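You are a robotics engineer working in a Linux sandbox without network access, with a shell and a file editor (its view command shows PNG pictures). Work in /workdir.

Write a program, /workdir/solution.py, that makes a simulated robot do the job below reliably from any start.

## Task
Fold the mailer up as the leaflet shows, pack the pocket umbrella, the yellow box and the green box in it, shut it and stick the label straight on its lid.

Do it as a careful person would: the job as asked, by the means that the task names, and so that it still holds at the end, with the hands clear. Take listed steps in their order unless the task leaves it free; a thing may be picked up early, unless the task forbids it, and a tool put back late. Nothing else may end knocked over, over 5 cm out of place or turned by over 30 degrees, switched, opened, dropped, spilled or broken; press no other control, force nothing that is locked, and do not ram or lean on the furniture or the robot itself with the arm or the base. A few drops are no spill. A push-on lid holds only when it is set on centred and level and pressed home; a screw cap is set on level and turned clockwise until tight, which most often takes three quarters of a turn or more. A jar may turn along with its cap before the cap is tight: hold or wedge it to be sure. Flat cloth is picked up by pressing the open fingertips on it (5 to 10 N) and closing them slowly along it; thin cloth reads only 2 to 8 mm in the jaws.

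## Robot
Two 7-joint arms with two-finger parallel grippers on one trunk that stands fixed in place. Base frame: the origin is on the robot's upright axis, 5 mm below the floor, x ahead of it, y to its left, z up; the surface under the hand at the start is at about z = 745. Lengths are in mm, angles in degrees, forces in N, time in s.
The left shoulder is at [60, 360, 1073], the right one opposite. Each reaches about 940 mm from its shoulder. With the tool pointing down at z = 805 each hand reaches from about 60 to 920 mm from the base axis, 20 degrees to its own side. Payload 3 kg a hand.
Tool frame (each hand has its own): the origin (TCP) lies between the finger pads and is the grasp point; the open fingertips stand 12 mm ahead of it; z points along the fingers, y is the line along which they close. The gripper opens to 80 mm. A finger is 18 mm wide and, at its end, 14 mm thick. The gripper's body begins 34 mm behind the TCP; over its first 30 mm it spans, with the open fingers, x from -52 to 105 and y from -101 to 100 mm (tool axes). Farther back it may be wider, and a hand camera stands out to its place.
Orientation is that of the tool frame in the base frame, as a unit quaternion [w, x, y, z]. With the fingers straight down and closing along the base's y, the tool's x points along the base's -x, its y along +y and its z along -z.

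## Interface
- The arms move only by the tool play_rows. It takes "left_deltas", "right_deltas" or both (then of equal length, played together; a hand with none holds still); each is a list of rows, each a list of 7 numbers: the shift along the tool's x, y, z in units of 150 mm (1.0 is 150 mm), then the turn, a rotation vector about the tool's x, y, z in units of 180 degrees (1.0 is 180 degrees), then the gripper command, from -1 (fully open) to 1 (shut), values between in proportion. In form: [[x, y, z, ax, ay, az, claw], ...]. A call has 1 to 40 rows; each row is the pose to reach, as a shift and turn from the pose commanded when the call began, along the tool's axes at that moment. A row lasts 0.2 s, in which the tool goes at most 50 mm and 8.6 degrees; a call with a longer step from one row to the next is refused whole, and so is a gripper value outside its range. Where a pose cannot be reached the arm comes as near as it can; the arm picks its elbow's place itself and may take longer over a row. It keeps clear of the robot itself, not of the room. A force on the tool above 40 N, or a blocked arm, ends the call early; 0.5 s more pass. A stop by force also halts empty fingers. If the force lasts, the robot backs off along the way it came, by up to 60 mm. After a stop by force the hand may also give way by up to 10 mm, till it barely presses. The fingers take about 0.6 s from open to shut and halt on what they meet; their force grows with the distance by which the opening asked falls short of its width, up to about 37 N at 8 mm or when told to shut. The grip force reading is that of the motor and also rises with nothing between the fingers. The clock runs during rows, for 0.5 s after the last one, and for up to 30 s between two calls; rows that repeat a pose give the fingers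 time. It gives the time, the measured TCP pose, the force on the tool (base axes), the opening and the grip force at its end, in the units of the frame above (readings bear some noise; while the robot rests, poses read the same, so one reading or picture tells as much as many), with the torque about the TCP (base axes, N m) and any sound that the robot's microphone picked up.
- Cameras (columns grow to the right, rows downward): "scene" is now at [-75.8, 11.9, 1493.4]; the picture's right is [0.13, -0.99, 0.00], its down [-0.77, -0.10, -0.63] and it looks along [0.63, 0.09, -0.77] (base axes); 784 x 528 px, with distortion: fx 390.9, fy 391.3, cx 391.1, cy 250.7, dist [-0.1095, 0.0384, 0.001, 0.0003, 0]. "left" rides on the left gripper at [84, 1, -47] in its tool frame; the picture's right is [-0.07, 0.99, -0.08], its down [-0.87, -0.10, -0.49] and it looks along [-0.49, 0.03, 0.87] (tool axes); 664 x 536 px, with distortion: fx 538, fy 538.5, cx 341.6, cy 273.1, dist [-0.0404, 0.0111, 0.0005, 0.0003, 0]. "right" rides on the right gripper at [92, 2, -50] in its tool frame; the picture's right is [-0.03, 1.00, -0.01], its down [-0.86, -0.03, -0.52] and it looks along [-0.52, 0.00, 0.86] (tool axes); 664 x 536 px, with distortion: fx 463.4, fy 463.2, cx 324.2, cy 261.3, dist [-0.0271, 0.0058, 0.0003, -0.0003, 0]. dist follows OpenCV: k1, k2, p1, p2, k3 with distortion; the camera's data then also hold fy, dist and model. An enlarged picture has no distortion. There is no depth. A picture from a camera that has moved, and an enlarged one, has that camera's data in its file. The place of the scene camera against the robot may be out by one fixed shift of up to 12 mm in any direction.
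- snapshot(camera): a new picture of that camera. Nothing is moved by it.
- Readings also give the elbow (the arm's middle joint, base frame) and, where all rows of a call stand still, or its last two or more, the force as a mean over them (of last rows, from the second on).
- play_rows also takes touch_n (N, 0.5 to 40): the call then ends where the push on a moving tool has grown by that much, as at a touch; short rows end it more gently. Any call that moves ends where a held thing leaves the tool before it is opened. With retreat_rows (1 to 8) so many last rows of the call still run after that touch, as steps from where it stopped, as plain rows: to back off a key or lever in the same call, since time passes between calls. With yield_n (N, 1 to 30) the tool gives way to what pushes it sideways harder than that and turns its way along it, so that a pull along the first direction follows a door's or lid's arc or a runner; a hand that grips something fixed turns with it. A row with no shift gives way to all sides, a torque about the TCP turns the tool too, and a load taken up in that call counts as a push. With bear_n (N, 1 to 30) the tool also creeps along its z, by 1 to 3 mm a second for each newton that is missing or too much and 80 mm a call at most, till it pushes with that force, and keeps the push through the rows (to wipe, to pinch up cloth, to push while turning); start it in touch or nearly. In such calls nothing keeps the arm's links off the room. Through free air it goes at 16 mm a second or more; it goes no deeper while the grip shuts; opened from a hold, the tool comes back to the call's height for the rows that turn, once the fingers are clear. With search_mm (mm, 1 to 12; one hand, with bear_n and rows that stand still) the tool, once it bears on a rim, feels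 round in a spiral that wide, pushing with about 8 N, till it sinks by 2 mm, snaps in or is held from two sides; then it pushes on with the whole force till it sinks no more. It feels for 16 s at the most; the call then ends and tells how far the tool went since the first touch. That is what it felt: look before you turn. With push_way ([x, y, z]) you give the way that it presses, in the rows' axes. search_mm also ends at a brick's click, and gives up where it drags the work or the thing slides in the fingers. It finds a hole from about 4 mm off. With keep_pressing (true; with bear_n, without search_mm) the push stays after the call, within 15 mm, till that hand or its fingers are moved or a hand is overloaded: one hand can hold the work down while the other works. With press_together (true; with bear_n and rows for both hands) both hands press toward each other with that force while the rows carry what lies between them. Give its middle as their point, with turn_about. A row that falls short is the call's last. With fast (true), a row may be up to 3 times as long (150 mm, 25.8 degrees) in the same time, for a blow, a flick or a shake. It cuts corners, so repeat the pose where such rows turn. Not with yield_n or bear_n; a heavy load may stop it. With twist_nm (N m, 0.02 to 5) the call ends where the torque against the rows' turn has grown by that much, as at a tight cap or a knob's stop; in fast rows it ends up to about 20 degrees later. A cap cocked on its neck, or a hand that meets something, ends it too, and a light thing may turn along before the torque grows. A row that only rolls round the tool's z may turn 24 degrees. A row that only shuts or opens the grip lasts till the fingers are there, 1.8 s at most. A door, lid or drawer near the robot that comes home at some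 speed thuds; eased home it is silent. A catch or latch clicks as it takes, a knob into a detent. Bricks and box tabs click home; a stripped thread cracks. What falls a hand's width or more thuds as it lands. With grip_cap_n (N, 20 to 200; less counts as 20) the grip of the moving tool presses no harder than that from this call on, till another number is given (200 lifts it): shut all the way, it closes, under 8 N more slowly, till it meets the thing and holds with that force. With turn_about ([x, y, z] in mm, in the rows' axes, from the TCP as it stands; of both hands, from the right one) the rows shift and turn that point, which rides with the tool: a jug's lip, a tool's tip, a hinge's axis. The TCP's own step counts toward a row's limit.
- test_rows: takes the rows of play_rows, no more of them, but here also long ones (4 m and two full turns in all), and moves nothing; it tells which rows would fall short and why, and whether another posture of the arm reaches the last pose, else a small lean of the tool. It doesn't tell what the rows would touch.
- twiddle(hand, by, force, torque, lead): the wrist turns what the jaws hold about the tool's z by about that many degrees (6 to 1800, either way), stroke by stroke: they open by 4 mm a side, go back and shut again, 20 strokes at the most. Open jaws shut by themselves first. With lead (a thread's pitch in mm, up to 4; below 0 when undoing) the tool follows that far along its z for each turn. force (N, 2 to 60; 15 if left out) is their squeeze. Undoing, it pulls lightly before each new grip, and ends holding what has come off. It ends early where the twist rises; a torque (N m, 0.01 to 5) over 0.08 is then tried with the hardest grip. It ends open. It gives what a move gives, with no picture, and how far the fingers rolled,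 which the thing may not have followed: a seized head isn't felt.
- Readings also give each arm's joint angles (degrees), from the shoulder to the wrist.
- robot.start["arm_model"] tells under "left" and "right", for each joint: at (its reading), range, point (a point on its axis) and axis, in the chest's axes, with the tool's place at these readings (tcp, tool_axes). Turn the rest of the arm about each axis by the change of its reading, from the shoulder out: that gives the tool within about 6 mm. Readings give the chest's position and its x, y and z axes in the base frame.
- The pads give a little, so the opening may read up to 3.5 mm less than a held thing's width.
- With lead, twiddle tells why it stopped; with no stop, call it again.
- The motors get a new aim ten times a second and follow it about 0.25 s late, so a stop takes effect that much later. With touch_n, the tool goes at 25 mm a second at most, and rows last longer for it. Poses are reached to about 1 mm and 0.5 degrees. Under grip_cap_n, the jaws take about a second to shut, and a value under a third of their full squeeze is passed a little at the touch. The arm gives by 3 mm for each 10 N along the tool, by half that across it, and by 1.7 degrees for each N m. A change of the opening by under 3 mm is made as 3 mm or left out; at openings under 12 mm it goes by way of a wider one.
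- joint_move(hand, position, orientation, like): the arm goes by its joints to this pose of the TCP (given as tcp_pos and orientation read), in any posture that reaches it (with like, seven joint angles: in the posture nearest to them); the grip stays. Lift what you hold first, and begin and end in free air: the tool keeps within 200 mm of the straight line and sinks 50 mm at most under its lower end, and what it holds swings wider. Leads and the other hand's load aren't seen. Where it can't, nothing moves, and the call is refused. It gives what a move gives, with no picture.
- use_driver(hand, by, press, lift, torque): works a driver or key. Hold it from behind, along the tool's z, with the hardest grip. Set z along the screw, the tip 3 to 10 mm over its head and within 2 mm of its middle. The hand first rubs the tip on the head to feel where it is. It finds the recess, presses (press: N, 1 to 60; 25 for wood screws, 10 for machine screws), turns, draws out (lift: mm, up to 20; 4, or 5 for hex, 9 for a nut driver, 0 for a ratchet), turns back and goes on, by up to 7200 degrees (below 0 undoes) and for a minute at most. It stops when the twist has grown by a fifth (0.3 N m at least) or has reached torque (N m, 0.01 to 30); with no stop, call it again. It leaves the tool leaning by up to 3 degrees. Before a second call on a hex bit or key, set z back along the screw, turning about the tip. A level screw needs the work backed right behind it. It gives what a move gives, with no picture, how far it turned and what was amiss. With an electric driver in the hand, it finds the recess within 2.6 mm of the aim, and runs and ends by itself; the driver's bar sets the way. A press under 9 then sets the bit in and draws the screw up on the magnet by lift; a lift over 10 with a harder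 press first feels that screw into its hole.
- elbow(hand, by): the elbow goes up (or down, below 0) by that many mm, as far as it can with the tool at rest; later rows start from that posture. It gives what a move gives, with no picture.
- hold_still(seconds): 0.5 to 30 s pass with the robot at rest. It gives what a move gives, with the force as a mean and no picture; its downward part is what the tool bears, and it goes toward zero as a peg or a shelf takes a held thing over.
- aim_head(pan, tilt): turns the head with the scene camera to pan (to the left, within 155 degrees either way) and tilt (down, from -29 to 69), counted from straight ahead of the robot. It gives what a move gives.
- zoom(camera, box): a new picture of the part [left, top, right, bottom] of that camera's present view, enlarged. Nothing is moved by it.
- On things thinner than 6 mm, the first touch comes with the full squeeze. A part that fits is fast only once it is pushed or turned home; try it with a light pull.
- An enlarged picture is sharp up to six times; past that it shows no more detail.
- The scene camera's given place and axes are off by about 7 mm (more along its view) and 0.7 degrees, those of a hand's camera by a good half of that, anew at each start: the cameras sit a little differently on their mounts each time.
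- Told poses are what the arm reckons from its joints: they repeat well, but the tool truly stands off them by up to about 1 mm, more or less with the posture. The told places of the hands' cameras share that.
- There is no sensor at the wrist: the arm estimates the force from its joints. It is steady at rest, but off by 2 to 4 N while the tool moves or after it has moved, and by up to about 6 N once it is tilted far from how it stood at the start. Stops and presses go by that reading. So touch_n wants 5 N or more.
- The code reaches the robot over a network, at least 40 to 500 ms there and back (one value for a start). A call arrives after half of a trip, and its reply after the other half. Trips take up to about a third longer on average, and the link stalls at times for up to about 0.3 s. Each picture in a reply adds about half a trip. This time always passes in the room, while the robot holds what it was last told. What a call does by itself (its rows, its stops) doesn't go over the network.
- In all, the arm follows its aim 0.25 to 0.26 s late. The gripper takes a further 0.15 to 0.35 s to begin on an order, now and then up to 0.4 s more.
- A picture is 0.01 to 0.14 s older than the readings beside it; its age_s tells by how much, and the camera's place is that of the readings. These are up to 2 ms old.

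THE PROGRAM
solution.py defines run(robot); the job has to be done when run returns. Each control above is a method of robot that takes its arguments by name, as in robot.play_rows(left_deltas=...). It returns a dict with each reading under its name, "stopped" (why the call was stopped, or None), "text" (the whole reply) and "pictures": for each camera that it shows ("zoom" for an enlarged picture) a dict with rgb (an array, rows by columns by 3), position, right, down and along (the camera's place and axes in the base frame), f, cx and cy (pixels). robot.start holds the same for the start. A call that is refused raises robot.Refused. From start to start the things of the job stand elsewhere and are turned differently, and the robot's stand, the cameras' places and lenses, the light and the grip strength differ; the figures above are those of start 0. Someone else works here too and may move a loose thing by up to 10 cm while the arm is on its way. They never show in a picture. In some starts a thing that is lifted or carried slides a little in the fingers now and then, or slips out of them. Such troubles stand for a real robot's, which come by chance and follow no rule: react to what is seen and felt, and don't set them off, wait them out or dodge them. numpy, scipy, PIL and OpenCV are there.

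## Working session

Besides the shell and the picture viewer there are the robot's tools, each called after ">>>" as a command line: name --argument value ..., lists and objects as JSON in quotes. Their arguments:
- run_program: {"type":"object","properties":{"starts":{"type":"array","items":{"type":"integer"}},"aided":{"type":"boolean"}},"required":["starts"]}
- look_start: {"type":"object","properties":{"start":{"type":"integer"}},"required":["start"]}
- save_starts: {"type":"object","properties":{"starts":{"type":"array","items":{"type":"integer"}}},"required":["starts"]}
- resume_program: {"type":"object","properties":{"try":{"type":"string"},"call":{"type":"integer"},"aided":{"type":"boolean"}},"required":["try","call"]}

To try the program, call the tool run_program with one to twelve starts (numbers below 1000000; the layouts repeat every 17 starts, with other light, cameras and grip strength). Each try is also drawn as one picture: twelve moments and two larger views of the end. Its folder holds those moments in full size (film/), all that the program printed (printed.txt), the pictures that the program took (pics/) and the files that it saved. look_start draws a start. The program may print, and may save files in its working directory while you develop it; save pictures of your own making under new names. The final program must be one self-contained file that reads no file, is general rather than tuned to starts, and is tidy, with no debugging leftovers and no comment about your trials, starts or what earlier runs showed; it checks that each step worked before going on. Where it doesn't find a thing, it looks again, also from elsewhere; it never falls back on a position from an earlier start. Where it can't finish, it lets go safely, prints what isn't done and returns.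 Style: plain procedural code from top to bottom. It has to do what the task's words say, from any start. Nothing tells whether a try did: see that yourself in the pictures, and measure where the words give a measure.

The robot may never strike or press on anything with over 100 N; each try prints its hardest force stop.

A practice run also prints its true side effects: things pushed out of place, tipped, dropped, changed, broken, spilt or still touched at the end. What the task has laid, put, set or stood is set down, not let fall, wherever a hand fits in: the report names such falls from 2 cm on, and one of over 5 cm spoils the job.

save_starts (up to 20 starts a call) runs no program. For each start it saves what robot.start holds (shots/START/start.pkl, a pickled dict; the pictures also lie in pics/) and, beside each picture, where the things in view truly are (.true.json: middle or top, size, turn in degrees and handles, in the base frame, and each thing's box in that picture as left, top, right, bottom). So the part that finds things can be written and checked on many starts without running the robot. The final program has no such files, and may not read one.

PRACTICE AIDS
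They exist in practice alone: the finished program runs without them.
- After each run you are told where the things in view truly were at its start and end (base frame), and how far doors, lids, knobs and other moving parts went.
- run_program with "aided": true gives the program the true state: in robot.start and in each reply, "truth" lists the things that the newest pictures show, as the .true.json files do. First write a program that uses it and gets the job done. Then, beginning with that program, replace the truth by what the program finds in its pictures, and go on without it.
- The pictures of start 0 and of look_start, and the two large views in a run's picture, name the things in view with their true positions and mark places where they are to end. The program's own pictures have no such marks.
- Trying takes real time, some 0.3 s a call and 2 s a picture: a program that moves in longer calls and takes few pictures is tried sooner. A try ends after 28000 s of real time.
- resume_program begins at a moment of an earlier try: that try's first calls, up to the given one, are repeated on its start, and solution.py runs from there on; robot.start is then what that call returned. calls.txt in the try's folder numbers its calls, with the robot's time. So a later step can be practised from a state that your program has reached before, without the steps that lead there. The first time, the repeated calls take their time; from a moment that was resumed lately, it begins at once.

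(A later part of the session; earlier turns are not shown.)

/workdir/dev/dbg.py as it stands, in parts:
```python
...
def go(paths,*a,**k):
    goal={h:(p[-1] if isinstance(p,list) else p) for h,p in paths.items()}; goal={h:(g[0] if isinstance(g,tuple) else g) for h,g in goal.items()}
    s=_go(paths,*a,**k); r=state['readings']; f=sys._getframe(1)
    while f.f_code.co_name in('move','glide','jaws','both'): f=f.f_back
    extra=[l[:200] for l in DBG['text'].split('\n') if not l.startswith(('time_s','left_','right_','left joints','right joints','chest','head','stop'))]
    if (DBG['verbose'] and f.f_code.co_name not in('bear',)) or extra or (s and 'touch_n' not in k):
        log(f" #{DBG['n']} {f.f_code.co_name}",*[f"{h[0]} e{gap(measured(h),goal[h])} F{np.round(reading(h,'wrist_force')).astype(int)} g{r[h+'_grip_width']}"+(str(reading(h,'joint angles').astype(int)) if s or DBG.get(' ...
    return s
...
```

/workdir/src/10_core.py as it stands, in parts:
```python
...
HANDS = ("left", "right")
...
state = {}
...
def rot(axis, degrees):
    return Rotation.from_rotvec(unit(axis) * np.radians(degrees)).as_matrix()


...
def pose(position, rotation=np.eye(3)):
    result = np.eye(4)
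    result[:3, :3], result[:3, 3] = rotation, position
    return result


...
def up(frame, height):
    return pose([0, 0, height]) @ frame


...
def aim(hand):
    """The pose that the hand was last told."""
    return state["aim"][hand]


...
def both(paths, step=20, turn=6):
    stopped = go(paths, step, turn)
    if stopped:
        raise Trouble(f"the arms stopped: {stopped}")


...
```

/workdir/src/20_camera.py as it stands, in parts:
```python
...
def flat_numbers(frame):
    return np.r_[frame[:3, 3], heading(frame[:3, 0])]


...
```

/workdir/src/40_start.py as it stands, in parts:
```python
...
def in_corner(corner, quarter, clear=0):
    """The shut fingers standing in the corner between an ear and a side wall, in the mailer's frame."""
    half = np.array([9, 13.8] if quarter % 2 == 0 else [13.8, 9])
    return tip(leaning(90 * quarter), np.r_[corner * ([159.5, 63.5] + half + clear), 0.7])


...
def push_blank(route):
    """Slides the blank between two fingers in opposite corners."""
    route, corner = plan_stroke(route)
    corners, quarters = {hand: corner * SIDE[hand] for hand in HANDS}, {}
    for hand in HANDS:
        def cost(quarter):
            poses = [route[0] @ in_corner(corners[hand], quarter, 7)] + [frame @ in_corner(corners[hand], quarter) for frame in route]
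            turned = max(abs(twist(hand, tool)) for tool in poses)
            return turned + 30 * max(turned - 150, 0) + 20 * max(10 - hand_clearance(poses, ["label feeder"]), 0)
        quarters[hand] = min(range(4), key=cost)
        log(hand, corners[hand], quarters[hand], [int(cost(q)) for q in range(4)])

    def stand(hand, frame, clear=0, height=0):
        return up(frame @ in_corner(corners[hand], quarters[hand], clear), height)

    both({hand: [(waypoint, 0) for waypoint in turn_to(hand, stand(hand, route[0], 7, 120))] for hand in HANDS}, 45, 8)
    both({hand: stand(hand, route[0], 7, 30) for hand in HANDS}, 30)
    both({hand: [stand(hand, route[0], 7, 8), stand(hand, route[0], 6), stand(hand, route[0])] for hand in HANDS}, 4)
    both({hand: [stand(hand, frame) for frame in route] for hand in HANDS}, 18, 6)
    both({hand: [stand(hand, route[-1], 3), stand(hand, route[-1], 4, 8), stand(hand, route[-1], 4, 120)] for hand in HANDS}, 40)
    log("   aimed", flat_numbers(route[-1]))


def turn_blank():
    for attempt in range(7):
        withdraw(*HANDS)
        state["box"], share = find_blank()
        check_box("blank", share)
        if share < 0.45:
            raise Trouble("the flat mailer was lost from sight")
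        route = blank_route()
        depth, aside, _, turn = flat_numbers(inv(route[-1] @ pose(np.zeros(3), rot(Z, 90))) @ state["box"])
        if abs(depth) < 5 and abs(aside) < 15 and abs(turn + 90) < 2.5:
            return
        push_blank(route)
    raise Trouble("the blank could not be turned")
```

```bash
cd /workdir && cat src/60_pack.py src/70_shut.py src/90_job.py dev/dbg.py dev/e26.py dev/e22.py dev/e23.py dev/lg dev/mk
```

```text
# ---------------------------------------------------------------- packing

def in_tray(hand, u, v, w, lean):
    """The fingertips at a place of the mailer, closing across it, the wrist leant to the front."""
    return state["box"] @ tip(leaning(270 + 90 * SIDE[hand], 0, -lean), np.array([u, v, w]))


def pick(hand, name):
    place, size = locate(name)
    easy = 180 + 90 * SIDE[hand]
    camera = easy + wrap(heading(place[:3, 0]) - easy, 180)
    depth = size[2] / 2 + 9 if name == "pocket umbrella" else 14
    grasp = tip(leaning(camera), place[:3, 3] + (size[2] - depth) * Z)
    glide(hand, [(up(grasp, 100), size[1] + 24), up(grasp, 30)])
    move(hand, grasp, 10)
    width = jaws(hand, 0, grip_cap_n=20)
    move(hand, up(grasp, 90))
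    return width


def beside_lid(hand, camera):
    """Waypoints from where the hand is to the tray's front corner, clear of the lid."""
    u, v, w = (inv(state["box"]) @ aim(hand))[:3, 3]
    return [at(hand, max(SIDE[hand] * u, 260), v, 115, camera), at(hand, 230, -60, 115, camera)]


def hold_tray(hand):
    grasp = at(hand, 76, -HALF_DEPTH, 52, 360, 40)
    glide(hand, [(back(grasp, 90), 24), back(grasp, 40)])
    move(hand, grasp, 12)
    jaws(hand, 0, grip_cap_n=200)


def leave_tray(hand):
    go({hand: measured(hand)})
    jaws(hand, 24)
    glide(hand, [back(aim(hand), 60), at(hand, 230, -60, 115, 360)])


def pack_umbrella():
    box = state["box"]
    width = pick("left", "pocket umbrella")
    glide("left", beside_lid("left", 360))
    hold_tray("right")
    glide("left", in_tray("left", -6, -50, 85, 8))
    move("left", [in_tray("left", -6, 10, 76, 8), in_tray("left", -6, 10, 22, 5)], 10)
    see("umb", box)
    jaws("left", width + 7)
    move("left", [in_tray("left", -6, 10, 50, 8), (in_tray("left", -6, -10, 70, 8), 40)], 10)
    jaws("left", 0)
    see("umb", box)
    move("left", [in_tray("left", -6, *key) for key in ((-29, 45, 0), (-29, 25, 0), (-23, 21, 0), (44 - width, 21, 4))], 4)
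    see("umb", box)
    glide("left", [in_tray("left", -6, -25, 50, 8), in_tray("left", -6, -50, 100, 8), at("left", 230, -60, 115, 360)], 20)
    leave_tray("right")


def pick_lengthwise(hand, name):
    """One finger first slides the box a little, so that the other is sure to pass its far end."""
    place, size = locate(name)
    easy = 180 + 45 * SIDE[hand]
    upright = leaning(easy + wrap(heading(place[:3, 1]) - easy, 180))
    tilted = upright @ rot(X, 17)
    along = upright[:, 1]
    end = place[:3, 3] + along * size[0] / 2 + (size[2] - 15) * Z
    glide(hand, [(tip(tilted, end + 8 * along + 100 * Z, 40), 80), tip(tilted, end + 8 * along + 30 * Z, 40)])
    move(hand, [tip(tilted, end + 8 * along, 40), tip(tilted, end - 3 * along, 40), tip(upright, end - 3 * along, 40),
                tip(upright, end - (3 + size[0] / 2) * along)], 6, 3)
    width = jaws(hand, 0, grip_cap_n=20)
    move(hand, up(aim(hand), 90))
    return width


def pack_box(hand, name, side):
    length = pick_lengthwise(hand, name)
    slant = leaning(270, -15 * side)
    over = [state["box"] @ tip(slant, np.array([side * u, -28, w]), side * length / 2) for u, w in
            ((68 - length, 85), (76 - length, 40), (78 - length, 13))]
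    glide(hand, beside_lid(hand, 300) + over[:1])
    move(hand, over[1:], 10)
    see("box", state["box"])
    jaws(hand, length + 6)
    glide(hand, over[1::-1] + [at(hand, 230, -60, 115, 300)], 20)


# ---------------------------------------------------------------- shutting the lid

def lid_frame(angle):
    """On the lid's crease: x along it, y out of the lid's outer face, z along the lid."""
    return state["box"] @ pose([0, HALF_DEPTH, WALL + 1.5], rot(X, angle))


def wing_frame(hand, angle, lid):
    return lid_frame(lid) @ pose([SIDE[hand] * WING_HINGE, 0, 0], rot(Z, -SIDE[hand] * angle))


def flap_frame(angle, lid):
    return lid_frame(lid) @ pose([0, 0, LID], rot(X, angle))


def on_wing(hand, angle, lid):
    side = SIDE[hand]
    return wing_frame(hand, angle, lid) @ pose([side * 44, 0, 66], leaning(270 + side * 90, side * 52))


def on_flap(angle, lid):
    return flap_frame(angle, lid) @ pose([70, 0, 39], leaning(180, 60))


def crease_flap(lid):
    hold_tray("left")
    grasp = on_flap(0, lid)
    glide("right", [(at("right", 260, -20, 220, 290, 20), 40), at("right", 260, 40, 260, 180, 45), back(grasp, 90), back(grasp, 40)])
    move("right", grasp, 12)
    jaws("right", 0, grip_cap_n=200)
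    move("right", [on_flap(*key) for key in np.linspace((0, lid), (115, lid), 24)])
    move("right", [on_flap(angle, lid) for angle in range(110, 59, -5)])
    jaws("right", 30)
    glide("right", [back(aim("right"), 60), at("right", 260, 20, 230, 290, 30), at("right", 230, 60, 220, 360, 30)])
    leave_tray("left")


def crease_wings(lid):
    both({hand: [(back(on_wing(hand, 0, lid), 90), 40), back(on_wing(hand, 0, lid), 45)] for hand in HANDS}, 30)
    both({hand: on_wing(hand, 0, lid) for hand in HANDS}, 12)
    both({hand: (aim(hand), 0) for hand in HANDS})
    keys = [(0, 0, lid), (35, 35, lid), (35, 117, lid), (50, 50, lid), (117, 50, lid), (60, 60, lid + 5)]
    for first, second in zip(keys, keys[1:]):
        both({hand: [on_wing(hand, key[index], key[2]) for key in np.linspace(first, second, 13)[1:]]
              for index, hand in enumerate(HANDS)}, 20, 8)
        if max(second) > 100: see('wing', state["box"])
    both({hand: (aim(hand), 26) for hand in HANDS})
    both({hand: up(back(aim(hand), 35), 20) for hand in HANDS})


def round_wing(hand, wing, lid, clear=0, along=80):
    """One fingertip on the wing and the other behind the lid."""
    side = SIDE[hand]
    front = carry(inv(lid_frame(lid)) @ wing_frame(hand, wing, lid), [side * 33, 1.5, along])
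    across = np.array([-side * sin(38), cos(38), 0])
    opening = (1.5 + clear - front[1]) / across[1]
    fingers = -np.array([side * cos(38) * cos(25), sin(38) * cos(25), sin(25)])
    return lid_frame(lid) @ tip(axes(fingers, Z), front + across * opening / 2, 0, 8), opening


def drawn(waypoint, distance):
    return back(waypoint[0], distance), waypoint[1]


def lower_by_wings(lid):
    first = {hand: round_wing(hand, 40, lid, 8) for hand in HANDS}
    both({hand: [at(hand, 240, 70, 230, 320, 35), drawn(first[hand], 60), first[hand]] for hand in HANDS})
    see('fork', state['box']); angles('fork',0)
    keys = ([(wing, lid, 6) for wing in range(45, 96, 10)] + list(np.linspace((96, lid, 0, 79), (96, 50, 0, 73), 14))
            + [(92, 56, 0, 78), (80, 60, 0, 82)])
    both({hand: [round_wing(hand, *key) for key in keys] for hand in HANDS}, 8)
    see('lower', state["box"]); assert norm(true_box()[:2,3]-state['box'][:2,3])<30


def round_hinge(lid, clear=0):
    """One fingertip on the lid and the other behind the back wall."""
    front = carry(inv(state["box"]) @ lid_frame(lid), [-35, 1.5, 62])
    rear = np.array([-35, HALF_DEPTH + 1.5 + clear, 45])
    fingers = cos(30) * unit(np.cross(rear - front, X)) + sin(30) * X
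    return state["box"] @ tip(axes(fingers, -X), (front + rear) / 2, 0, 8), min(norm(rear - front), 80)


def before_flap(flap, lid, radius=36, clear=0):
    place = carry(flap_frame(flap, lid), [-25, 1.5 + clear, radius])
    return tip(state["box"][:3, :3] @ leaning(270, 0, -30), place, 0, -8), 50


def tuck_flap():
    box = state["box"] = state["box"] @ pose(-10 * Y)
    glide("left", [back(aim("left"), 50), drawn(round_hinge(56, 10), 40)])
    move("left", [round_hinge(56, 10), round_hinge(57)], 6)
    see('tuck', box)
    glide("right", [back(aim("right"), 50), at("right", 120, -70, 200, 290, 20), before_flap(55, 56, 36, 50)])
    move("right", [before_flap(flap, 57) for flap in range(50, 116, 5)], 6)
    see('tuck', box)
    keys = ((113, 60, 36), (111, 64, 35), (108, 68, 32), (104, 72, 28), (100, 76, 22))
    both({"left": [round_hinge(key[1]) for key in keys], "right": [before_flap(*key) for key in keys]}, 4)
    see('tuck', box)
    glide("right", [before_flap(100, 76, 18, 20), at("right", 20, -90, 130, 270, 0, -20)])
    see('tuck', box)
    move("left", [round_hinge(lid) for lid in (80, 84, 88)], 4)
    see('tuck', box)
    glide("right", (at("right", 30, -50, 95, 310, 25, -10), 20))
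    go({"right": at("right", 30, -50, 66, 310, 25, -10)}, 5, touch_n=20)
    see('press', box)
    glide("right", [up(aim("right"), 40), at("right", 230, -60, 150, 270)])
    glide("left", [back(aim("left"), 60), at("left", 230, 0, 150, 330)])


# ---------------------------------------------------------------- the job

def survey():
    withdraw(*HANDS)
    calibrate()
    check_box("cal")
    for name in SIZES:
        find(name)
    feeder = state["things"]["label feeder"]
    state["label"] = label_on_feeder([look_at(feeder[0][:3, 3] + 60 * Z, 130)], feeder)[0]
    plan_work()

# ======== debug
import pickle, sys
from PIL import Image
LOG=open('log.txt','w')
def log(*a): LOG.write(' '.join(map(str,a))+'\n'); LOG.flush()
np.set_printoptions(precision=1,suppress=True,linewidth=200)
TRUTH={}; DBG={'n':0,'verbose':True,'k':0}
class Spy:
    def __init__(s,r): s.r=r; s.start=r.start; s.Refused=r.Refused
    def __getattr__(s,n):
        def f(**k):
            DBG['n']+=1; r=getattr(s.r,n)(**k); note(r)
            if n in('play_rows','joint_move'): DBG['text']=r['text']
            return r
        return f
def note(r):
    for t in r.get('truth') or []: TRUTH[t['name']]=t
_begin=begin
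def begin(robot):
    _begin(Spy(robot)); note(robot.start)
    state.update(mount={c:np.eye(4) for c in('scene','left','right')},table=pose(745*Z),things={})
    for h in HANDS:
        if reading(h,'finger_force')>8: state['opening'][h]=0
_go=go
def go(paths,*a,**k):
    goal={h:(p[-1] if isinstance(p,list) else p) for h,p in paths.items()}; goal={h:(g[0] if isinstance(g,tuple) else g) for h,g in goal.items()}
    s=_go(paths,*a,**k); r=state['readings']; f=sys._getframe(1)
    while f.f_code.co_name in('move','glide','jaws','both'): f=f.f_back
    extra=[l[:200] for l in DBG['text'].split('\n') if not l.startswith(('time_s','left_','right_','left joints','right joints','chest','head','stop'))]
    if (DBG['verbose'] and f.f_code.co_name not in('bear',)) or extra or (s and 'touch_n' not in k):
        log(f" #{DBG['n']} {f.f_code.co_name}",*[f"{h[0]} e{gap(measured(h),goal[h])} F{np.round(reading(h,'wrist_force')).astype(int)} g{r[h+'_grip_width']}"+(str(reading(h,'joint angles').astype(int)) if s or DBG.get('q') else '') for h in paths],(s or '')[:80],extra or '')
    return s
def _proj(c,P):
    P=np.asarray(P,float)-c['position']; z=P@c['along']; x=P@c['right']/z; y=P@c['down']/z
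    if c.get('dist') is not None:
        k1,k2,p1,p2,k3=c['dist']; r2=x*x+y*y; g=1+r2*(k1+r2*(k2+r2*k3)); x,y=x*g,y*g
    return np.array([c['cx']+c['f']*x,c['cy']+c['f']*y])
SHORT={'front wall':'f','back wall':'b','lid':'lid','tuck flap':'flap','front ear':'fe','back ear':'be','outer wall':'H1','wall top':'H2','inner wall':'H3','lid wing':'w'}
def short(n):
    n=n[7:]
    for s in('left ','right '):
        if n.startswith(s): return SHORT.get(n[len(s):],n)+s[0].upper()
    return SHORT.get(n,n)
def see(name,M=None,half=230,cam='scene'):
    R=state['robot']
    if cam=='scene':
        if 'scene' not in DBG: DBG['scene']=R.snapshot(camera='scene')['pictures']['scene']
        c=DBG['scene']; P=M[:3,3]+[0,0,60]; p=_proj(c,P); w=half*c['f']/((P-c['position'])@c['along'])
        r=R.zoom(camera='scene',box=[int(b) for b in(max(0,p[0]-w),max(0,p[1]-w*.67),min(783,p[0]+w),min(527,p[1]+w*.67))])
    else: r=R.snapshot(camera=cam)
    c=list(r['pictures'].values())[0]; DBG['k']+=1; name='%02d%s'%(DBG['k'],name); T=r.get('truth') or []
    log(f"#{DBG['n']} pic",name,' '.join(f"{short(t['name'])}={t['now']:.1f}" for t in sorted(T,key=lambda t:t['name']) if 'now' in t and abs(t['now'])>1.5 and not(DBG.get('late') and 88<t['now']<91 and short(t['name'])[:2] not in('li','fl','wL','wR'))),*[('at',flat_numbers(inv(state['box'])@true_box())[[0,1,3]].round().astype(int).tolist(),t['tilt']) for t in T if t['name']=='mailer'])
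    DBG['k']-=1; keep(name[2:],[view_of(c,cam)])
def true_box():
    t=TRUTH['mailer']; return pose([*t['centre'][:2],t['foot_top_z'][0]],rot(Z,t['yaw']))
def ang(n): return TRUTH['mailer '+n]['now']
# ======== experiment
def guard(f):
    def run(robot):
        try: f(robot)
        except Exception as e:
            import traceback; log('EXC',repr(e)[:300],[(t.name,t.lineno) for t in traceback.extract_tb(e.__traceback__)[1:]]); log(DBG.get('text','')[:400].replace('\n',' | ')); see('exc',state['box'],400)
    return run
def angles(name,M):
    R=state['robot']; T={}
    for cam in('left','right','scene'):
        for t in R.snapshot(camera=cam).get('truth') or []: T[t['name']]=t
    log(f"#{DBG['n']} ang",name,' '.join(f"{short(n)}={t['now']:.1f}" for n,t in sorted(T.items()) if 'now' in t and abs(t['now'])>1.5 and not(DBG.get('late') and 88<t['now']<91 and short(t['name'])[:2] not in('li','fl','wL','wR'))),[(t['centre'],t['yaw'],t['tilt']) for t in T.values() if t['name']=='mailer'])
def true_item(name):
    t=TRUTH[name]; return pose([*t['centre'][:2],t['foot_top_z'][0]],rot(Z,t['yaw'])),np.array(t['size'])
def items():
    M=true_box()
    log('  items',*[f"{n[:6]} {carry(inv(M),TRUTH[n]['centre'])} y{wrap(TRUTH[n]['yaw']-TRUTH['mailer']['yaw'],180):.0f} t{TRUTH[n]['tilt']}" for n in('pocket umbrella','yellow box','green box')])
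def keep(name,views):
    DBG['k']+=1
    for i,view in enumerate(views):
        v=dict(view); v['tone']=np.round(np.exp(v['tone'])-6).astype('u1'); v['state']={k:x for k,x in state.items() if k not in('robot','scene')}
        pickle.dump((v,state['readings'],dict(TRUTH)),open('%02d%s%d.view'%(DBG['k'],name,i),'wb')); Image.fromarray(v['tone']).save('%02d%s%d.png'%(DBG['k'],name,i))
def check_item(name):
    if name in TRUTH: note(state['robot'].snapshot(camera='scene')); p,s=state['things'][name]; P,S=true_item(name); log(f"#{DBG['n']}",name[:6],flat_numbers(p),'err',(p-P)[:2,3],round(wrap(heading(p[:3,0])-heading(P[:3,0]),180),1),s-S)
def check_box(name,share=0):
    log(f"#{DBG['n']}",name,flat_numbers(state['box']),round(share,2),'err',flat_numbers(inv(true_box())@state['box']) if TRUTH else '')
def dump(name):
    log(f"#{DBG['n']} ==",name); pickle.dump({k:x for k,x in state.items() if k not in('robot','readings')},open(name+'.state','wb'))
def restore(run,name):
    import glob; s=pickle.load(open(glob.glob(f'/workdir/runs/{run}*/{name}.state')[0],'rb')); state.update(s)
def steps(*fs):
    for f in fs: f(); dump(f.__name__)
def run(robot):
    begin(robot); DBG['verbose']=False
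    steps(survey,clear_room,turn_blank,raise_walls,fold_left_side,fold_right_side)
def lab(name):
    see(name,cam='left'); t=TRUTH['label']; log('   label',t['centre'],t['yaw'],t['tilt'],t['foot_top_z'],t['size'],TRUTH['label feeder']['centre'])
def run(robot):
    begin(robot); DBG['late']=1; DBG['q']=1
    state['box']=M=pose([472,10,747],rot(Z,-90))
    L=pose([504,-401,822],rot(Z,-118))
    swing('right',pose([500,-450,1000],leaning(152)),[0,0,0,130,0,50,0])
    glide('left',pose([470,-230,900],leaning(120,-10,35)))
    g=L@tip(leaning(270,58),np.array([30-14,-45+11,0]))
    glide('right',[(up(back(g,45),50),30),back(g,45)@pose([0,-8,0])])
    lab('a')
    move('right',g,5); lab('b')
    jaws('right',0); lab('c')
    move('right',up(g,20),4); lab('d')
    move('right',up(g,50),4); lab('e')
    move('right',up(g,100),6); lab('f')
def lab(name,cam='scene'):
    see(name,state['box'],130,cam=cam); note(state['robot'].snapshot(camera='left')); t=TRUTH['label']; log('   label',carry(inv(state['box']),t['centre']),t['yaw'],t['tilt'],np.array(t['foot_top_z'])-747)
def run(robot):
    begin(robot); DBG['late']=1; DBG['q']=1
    state['box']=M=pose([472,10,747],rot(Z,-90))
    g=lambda u,w:M@tip(leaning(270,52),np.array([u,-34,w]))
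    p=lambda u,v,w,l=22:M@tip(leaning(180,-l),np.array([u,v,w]),0,8)
    glide('left',[up(aim('left'),60),(at('left',120,0,170,360,10),0)])
    glide('right',[g(30,150),g(30,105)])
    lab('a','left')
    move('right',g(30,92),3); lab('b','left')
    move('right',g(35,83),3); lab('c','left')
    move('right',g(38,75),3); lab('d','left')
    glide('left',[p(0,15,90),p(0,15,68)]); go({'left':p(0,15,52)},3,touch_n=8); lab('e')
    jaws('right',10); lab('f')
    move('right',g(65,77),4); lab('g')
    glide('right',[g(100,120),at('right',230,-60,170,270)]); glide('left',[p(0,15,90),at('left',120,0,170,360,10)]); lab('h','left')
#!/bin/bash
n=$1; [ -z "$n" ] && n=$(ls /workdir/runs | sort | tail -1 | cut -d_ -f1)
for d in /workdir/runs/$n*; do echo $d; cut -c1-${W:-330} $d/log.txt | grep -E "${G:-.}" | tail -${T:-400}; done
#!/bin/bash
cd /workdir; cat src/*.py dev/dbg.py dev/$1.py > solution.py; echo "run=guard(run)" >> solution.py; python3 -m py_compile solution.py
```

View /workdir/start0/pics/000_scene.png

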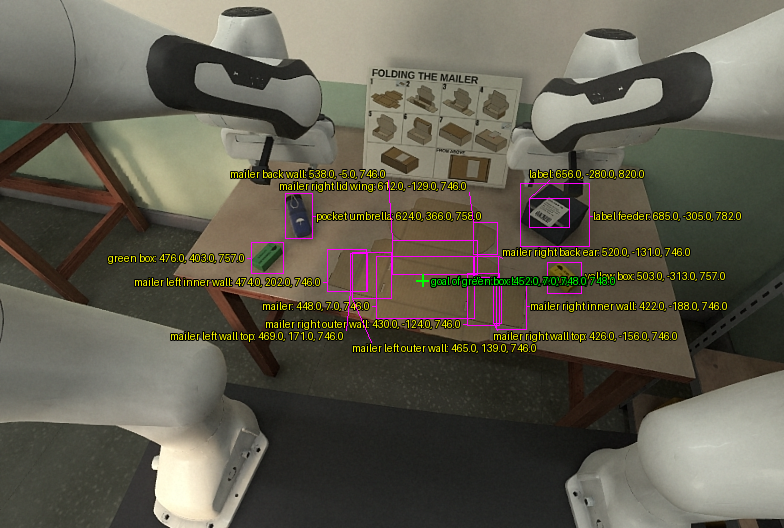

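```bash
cd /workdir && dev/lg 084; ls runs/084*; sed -n 66,90p runs/084*/calls.txt | cut -c1-200
```

```text
/workdir/runs/084_start2
heights [np.float64(747.37), np.float64(747.65)]
#32 cal [540.8 -31.  747.5 103.6] 0 err [ 1.  -0.1  0.5  0.6]
#41 == survey
park ['yellow box', 'green box']
#45 green  [ 439.  -289.6  747.5  101.1] err [1.  0.4] 0.1 [-1.3 -1.2  0.6]
#54 green  [ 428.7 -535.8  747.5  101.1] err [-1.3  0.2] 0.1 [-1.3 -1.2  0.6]
park ['yellow box']
#58 yellow [539.  294.8 747.5 -30. ] err [-2.   0.8] 1.0 [-1.7 -0.8  1. ]
#67 yellow [445.  480.6 747.5 -30. ] err [-2.   0.6] 0.0 [-1.7 -0.8  1. ]
#67 == clear_room
#72 blank [541.  -31.  747.5 103.5] 0.89 err [ 1.  -0.2  0.5  0.5]
left [ 1 -1] 3 [98, 980, 1066, 97]
right [-1  1] 0 [327, 821, 785, 1786]
 #76 push_blank l e[40.4 15.1] F[-1  1  0] g0.0[ 45  17  -3 160  27   2 -87] r e[61.7 15.6] F[ 2 -2  0] g0.0[ 12  46  15 100 -18  35  51] stopped in row 37 (right hand): the force on the tool passed its limit at 40 N ( 
EXC Trouble('the arms stopped: stopped in row 37 (right hand): the force on the tool passed its limit at 40 N (the readings are from after the stop); the commanded pose is now the measured one') [('run', 1442), ('steps', 1439), ('turn_blank', 931), ('push_blank', 915), ('both', 195)]
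time_s: 142.4 | left_tcp_pos: [344.9, 153.9, 760.7] | left_orientation: [-0.001, 0.78, 0.626, -0.002] | left_wrist_force: [-1.2, 0.6, 0.1] | left_wrist_torque: [0.0, -0.12, -0.07] | left_grip_width: 0.0 | left_finger_force: 24.2 | left_joint angles: [45.8, 17.8, -3.2, 160.2, 27.4, 2.4, -87.2] | left_elbow: [185.1, 238.0, 1349.0]
#78 pic 03exc  ('at', [83, 28, 62], 0)
01green0.png
01green0.view
01green1.png
01green1.view
02yello0.png
02yello0.view
02yello1.png
02yello1.view
03exc0.png
03exc0.view
calls.txt
clear_room.state
film
film.png
log.txt
pics
printed.txt
solution.py
survey.state
66 116.6 s play_rows
67 116.9 s snapshot
68 118.4 s play_rows
69 120.6 s joint_move
70 122.4 s joint_move
71 122.7 s snapshot
72 123.5 s zoom
73 129.3 s play_rows
74 130.8 s play_rows
75 134.2 s play_rows
76 142.4 s play_rows
77 142.6 s snapshot
78 143.1 s zoom
```

```bash
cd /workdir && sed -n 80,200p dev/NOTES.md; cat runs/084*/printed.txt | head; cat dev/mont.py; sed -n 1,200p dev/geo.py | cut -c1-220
```

```text
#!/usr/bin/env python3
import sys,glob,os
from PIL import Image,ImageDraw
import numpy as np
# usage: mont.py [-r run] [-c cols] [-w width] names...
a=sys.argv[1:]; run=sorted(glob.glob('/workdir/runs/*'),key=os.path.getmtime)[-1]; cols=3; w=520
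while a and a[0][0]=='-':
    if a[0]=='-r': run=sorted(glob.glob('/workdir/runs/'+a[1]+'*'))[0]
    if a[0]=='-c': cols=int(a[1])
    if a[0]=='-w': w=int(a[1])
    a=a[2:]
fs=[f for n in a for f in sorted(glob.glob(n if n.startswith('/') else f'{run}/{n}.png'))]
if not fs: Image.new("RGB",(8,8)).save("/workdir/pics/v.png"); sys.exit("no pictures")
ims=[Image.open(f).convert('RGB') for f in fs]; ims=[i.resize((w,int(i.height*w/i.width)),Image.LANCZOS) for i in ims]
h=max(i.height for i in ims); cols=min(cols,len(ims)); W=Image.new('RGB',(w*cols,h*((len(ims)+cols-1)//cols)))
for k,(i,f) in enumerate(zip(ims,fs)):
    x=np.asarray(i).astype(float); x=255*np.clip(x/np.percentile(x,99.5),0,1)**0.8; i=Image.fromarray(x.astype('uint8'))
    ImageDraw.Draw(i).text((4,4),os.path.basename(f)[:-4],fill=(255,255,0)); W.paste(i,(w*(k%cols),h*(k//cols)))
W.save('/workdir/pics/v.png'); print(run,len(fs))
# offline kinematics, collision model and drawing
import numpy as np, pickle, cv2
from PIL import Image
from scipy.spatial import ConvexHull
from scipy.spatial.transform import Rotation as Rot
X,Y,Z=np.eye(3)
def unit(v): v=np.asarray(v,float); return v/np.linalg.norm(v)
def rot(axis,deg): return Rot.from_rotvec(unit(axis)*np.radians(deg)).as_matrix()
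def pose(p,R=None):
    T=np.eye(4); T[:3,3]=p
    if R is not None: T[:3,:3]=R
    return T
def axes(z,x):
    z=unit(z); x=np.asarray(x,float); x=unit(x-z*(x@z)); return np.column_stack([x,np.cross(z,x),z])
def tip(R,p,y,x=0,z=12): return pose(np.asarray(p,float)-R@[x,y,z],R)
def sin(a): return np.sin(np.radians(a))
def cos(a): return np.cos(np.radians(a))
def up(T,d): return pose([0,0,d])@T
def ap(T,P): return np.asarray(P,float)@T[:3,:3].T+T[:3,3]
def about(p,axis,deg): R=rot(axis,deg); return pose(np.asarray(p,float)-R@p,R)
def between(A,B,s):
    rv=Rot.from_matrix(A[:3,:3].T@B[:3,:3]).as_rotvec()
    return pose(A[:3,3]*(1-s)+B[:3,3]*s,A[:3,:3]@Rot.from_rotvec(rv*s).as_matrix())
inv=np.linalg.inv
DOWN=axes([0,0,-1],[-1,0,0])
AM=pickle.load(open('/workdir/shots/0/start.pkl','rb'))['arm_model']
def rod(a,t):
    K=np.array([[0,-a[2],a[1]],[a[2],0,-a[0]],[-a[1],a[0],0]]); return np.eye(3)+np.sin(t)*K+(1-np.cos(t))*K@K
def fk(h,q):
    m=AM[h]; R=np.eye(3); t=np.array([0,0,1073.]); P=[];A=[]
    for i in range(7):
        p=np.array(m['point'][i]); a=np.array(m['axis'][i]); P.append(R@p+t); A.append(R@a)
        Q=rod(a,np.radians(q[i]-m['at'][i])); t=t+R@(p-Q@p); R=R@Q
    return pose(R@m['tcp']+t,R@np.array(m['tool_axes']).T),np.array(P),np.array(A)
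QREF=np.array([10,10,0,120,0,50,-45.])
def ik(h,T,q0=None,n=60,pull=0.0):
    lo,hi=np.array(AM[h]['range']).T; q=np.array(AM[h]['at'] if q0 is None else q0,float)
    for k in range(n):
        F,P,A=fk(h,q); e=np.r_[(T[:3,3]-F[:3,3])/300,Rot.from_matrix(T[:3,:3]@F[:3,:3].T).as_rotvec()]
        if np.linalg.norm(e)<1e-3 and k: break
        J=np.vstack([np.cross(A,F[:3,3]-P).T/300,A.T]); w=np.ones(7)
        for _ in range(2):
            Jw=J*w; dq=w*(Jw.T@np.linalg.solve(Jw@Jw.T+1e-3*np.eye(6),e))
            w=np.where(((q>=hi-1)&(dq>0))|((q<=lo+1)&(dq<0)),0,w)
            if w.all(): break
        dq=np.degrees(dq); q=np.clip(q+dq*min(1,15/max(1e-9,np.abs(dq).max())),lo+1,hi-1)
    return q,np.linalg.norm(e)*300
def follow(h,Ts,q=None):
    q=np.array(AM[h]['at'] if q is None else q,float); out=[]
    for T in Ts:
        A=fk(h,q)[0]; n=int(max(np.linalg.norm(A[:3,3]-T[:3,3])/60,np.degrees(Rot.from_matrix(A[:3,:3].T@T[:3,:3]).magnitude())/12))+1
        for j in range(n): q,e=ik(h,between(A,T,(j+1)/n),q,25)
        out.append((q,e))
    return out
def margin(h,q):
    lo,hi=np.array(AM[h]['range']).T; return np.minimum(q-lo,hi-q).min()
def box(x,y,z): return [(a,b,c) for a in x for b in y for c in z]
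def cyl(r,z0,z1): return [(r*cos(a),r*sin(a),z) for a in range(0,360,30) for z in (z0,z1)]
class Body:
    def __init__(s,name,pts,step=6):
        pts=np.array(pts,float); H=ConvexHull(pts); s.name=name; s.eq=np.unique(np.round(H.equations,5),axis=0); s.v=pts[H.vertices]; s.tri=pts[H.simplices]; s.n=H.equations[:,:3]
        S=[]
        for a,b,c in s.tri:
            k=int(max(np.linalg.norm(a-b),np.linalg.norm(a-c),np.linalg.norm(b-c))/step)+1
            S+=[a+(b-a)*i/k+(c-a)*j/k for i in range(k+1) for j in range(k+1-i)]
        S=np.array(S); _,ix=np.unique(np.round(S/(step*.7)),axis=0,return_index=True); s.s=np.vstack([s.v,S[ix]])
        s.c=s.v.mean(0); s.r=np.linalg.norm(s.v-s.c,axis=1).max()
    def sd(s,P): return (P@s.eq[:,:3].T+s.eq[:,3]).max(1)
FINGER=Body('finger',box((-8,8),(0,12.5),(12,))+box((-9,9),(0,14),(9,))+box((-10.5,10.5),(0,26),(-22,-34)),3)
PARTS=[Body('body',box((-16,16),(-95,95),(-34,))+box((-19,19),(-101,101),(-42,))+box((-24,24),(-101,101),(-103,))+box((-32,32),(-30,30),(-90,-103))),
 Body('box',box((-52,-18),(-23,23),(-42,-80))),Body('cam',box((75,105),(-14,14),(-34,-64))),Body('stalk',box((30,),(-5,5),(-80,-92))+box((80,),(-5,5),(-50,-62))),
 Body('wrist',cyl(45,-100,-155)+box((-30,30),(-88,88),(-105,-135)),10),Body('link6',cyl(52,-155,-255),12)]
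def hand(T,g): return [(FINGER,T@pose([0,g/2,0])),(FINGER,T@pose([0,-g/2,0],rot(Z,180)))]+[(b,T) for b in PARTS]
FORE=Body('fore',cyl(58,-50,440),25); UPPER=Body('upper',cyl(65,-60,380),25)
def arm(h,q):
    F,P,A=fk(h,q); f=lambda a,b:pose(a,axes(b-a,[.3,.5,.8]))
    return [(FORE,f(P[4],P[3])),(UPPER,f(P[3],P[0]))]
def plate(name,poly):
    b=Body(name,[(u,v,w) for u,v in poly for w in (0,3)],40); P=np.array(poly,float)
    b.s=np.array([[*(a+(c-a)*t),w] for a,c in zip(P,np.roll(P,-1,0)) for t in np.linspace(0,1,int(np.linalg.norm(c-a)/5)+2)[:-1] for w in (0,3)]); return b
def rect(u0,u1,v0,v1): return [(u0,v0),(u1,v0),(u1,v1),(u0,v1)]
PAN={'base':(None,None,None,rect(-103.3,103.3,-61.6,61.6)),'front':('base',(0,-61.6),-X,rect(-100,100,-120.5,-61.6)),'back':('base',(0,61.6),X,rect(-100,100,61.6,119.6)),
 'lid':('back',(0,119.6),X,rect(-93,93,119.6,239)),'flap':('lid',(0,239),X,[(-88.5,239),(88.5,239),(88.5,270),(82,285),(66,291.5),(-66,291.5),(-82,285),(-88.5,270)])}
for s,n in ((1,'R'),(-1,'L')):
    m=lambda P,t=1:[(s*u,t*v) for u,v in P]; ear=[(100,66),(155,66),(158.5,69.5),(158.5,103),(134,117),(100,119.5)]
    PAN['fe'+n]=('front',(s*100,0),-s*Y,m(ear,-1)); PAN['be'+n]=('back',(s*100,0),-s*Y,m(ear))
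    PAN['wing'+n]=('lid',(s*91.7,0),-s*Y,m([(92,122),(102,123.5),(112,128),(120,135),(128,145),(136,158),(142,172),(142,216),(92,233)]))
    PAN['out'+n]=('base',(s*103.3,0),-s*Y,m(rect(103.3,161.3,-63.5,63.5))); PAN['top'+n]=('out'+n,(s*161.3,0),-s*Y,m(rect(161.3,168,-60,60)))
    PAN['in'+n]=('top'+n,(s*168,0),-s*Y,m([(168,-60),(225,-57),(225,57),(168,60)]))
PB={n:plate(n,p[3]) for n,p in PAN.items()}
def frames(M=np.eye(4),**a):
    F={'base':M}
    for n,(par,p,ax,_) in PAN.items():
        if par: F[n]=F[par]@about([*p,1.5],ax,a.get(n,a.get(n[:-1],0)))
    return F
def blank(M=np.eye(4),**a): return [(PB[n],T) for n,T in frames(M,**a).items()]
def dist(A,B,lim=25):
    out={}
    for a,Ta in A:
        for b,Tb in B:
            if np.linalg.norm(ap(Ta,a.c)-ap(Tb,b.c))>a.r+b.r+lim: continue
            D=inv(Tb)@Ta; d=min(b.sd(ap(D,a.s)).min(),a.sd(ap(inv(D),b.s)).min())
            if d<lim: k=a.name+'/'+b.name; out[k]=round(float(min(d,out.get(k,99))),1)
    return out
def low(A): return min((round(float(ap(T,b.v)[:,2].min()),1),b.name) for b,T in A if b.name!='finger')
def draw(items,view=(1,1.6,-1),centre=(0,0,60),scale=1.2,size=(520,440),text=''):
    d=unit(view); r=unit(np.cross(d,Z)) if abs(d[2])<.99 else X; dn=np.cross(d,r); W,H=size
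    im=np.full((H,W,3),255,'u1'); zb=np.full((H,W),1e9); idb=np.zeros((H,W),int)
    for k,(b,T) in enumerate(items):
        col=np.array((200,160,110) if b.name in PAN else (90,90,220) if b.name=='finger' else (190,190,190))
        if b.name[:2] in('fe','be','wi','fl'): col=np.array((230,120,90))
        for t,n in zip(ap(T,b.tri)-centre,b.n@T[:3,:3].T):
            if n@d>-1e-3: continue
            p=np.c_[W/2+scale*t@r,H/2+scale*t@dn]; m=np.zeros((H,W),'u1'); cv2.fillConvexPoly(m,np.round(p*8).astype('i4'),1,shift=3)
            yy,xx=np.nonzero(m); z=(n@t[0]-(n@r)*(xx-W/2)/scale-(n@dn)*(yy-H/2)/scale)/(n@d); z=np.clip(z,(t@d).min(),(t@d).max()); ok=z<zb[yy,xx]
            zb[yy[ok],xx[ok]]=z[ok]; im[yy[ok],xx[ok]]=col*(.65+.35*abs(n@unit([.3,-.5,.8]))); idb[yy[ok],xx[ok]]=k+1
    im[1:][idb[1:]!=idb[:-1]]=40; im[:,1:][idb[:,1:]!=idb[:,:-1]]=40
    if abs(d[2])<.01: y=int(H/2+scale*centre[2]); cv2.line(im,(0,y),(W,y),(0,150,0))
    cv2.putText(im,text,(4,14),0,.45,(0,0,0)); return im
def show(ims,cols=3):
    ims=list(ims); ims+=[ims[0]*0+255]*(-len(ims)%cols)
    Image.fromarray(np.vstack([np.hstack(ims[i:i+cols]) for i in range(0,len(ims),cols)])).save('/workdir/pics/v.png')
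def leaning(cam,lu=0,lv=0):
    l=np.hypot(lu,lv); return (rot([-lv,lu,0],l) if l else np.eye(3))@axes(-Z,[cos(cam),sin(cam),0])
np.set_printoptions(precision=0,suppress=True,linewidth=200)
```

View /workdir/runs/084_start2/03exc0.png

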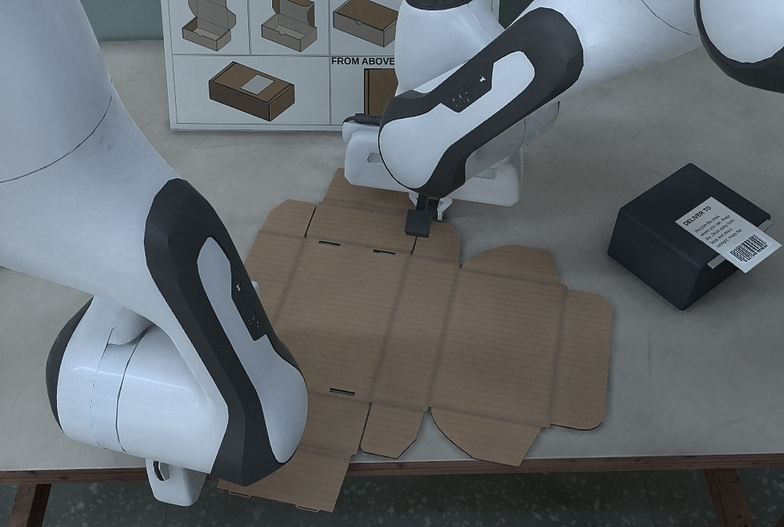

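```bash
cd /workdir && python3 - <<'E'
import re
p='src/40_start.py'; s=open(p).read()
s=s.replace("corner * ([159.5, 63.5] + half + clear), 0.7])","corner * ([160.5, 64.5] + half + clear), 0.9])")
s=s.replace('''    both({hand: [stand(hand, route[0], 7, 8), stand(hand, route[0], 6), stand(hand, route[0])] for hand in HANDS}, 4)
    both({hand: [stand(hand, frame) for frame in route] for hand in HANDS}, 18, 6)
    both({hand: [stand(hand, route[-1], 3), stand(hand, route[-1], 4, 8), stand(hand, route[-1], 4, 120)] for hand in HANDS}, 40)
''','''    if not (go({hand: [stand(hand, route[0], 7, 8), stand(hand, route[0], 6), stand(hand, route[0])] for hand in HANDS}, 4)
            or go({hand: [stand(hand, frame) for frame in route] for hand in HANDS}, 15)):
        go({hand: [stand(hand, route[-1], 2), stand(hand, route[-1], 3, 8)] for hand in HANDS})
    both({hand: up(aim(hand), 20) for hand in HANDS}, 7)
''')
s=s.replace('''        depth, aside, _, turn = flat_numbers(inv(route[-1] @ pose(np.zeros(3), rot(Z, 90))) @ state["box"])
        if abs(depth) < 5 and abs(aside) < 15 and abs(turn + 90) < 2.5:''','''        aside, depth, _, turn = flat_numbers(inv(route[-1]) @ state["box"])
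        if abs(depth) < 5 and abs(aside) < 15 and abs(turn) < 2.5:''')
open(p,'w').write(s)
E
dev/mk e26
```

```text
(no output)
```

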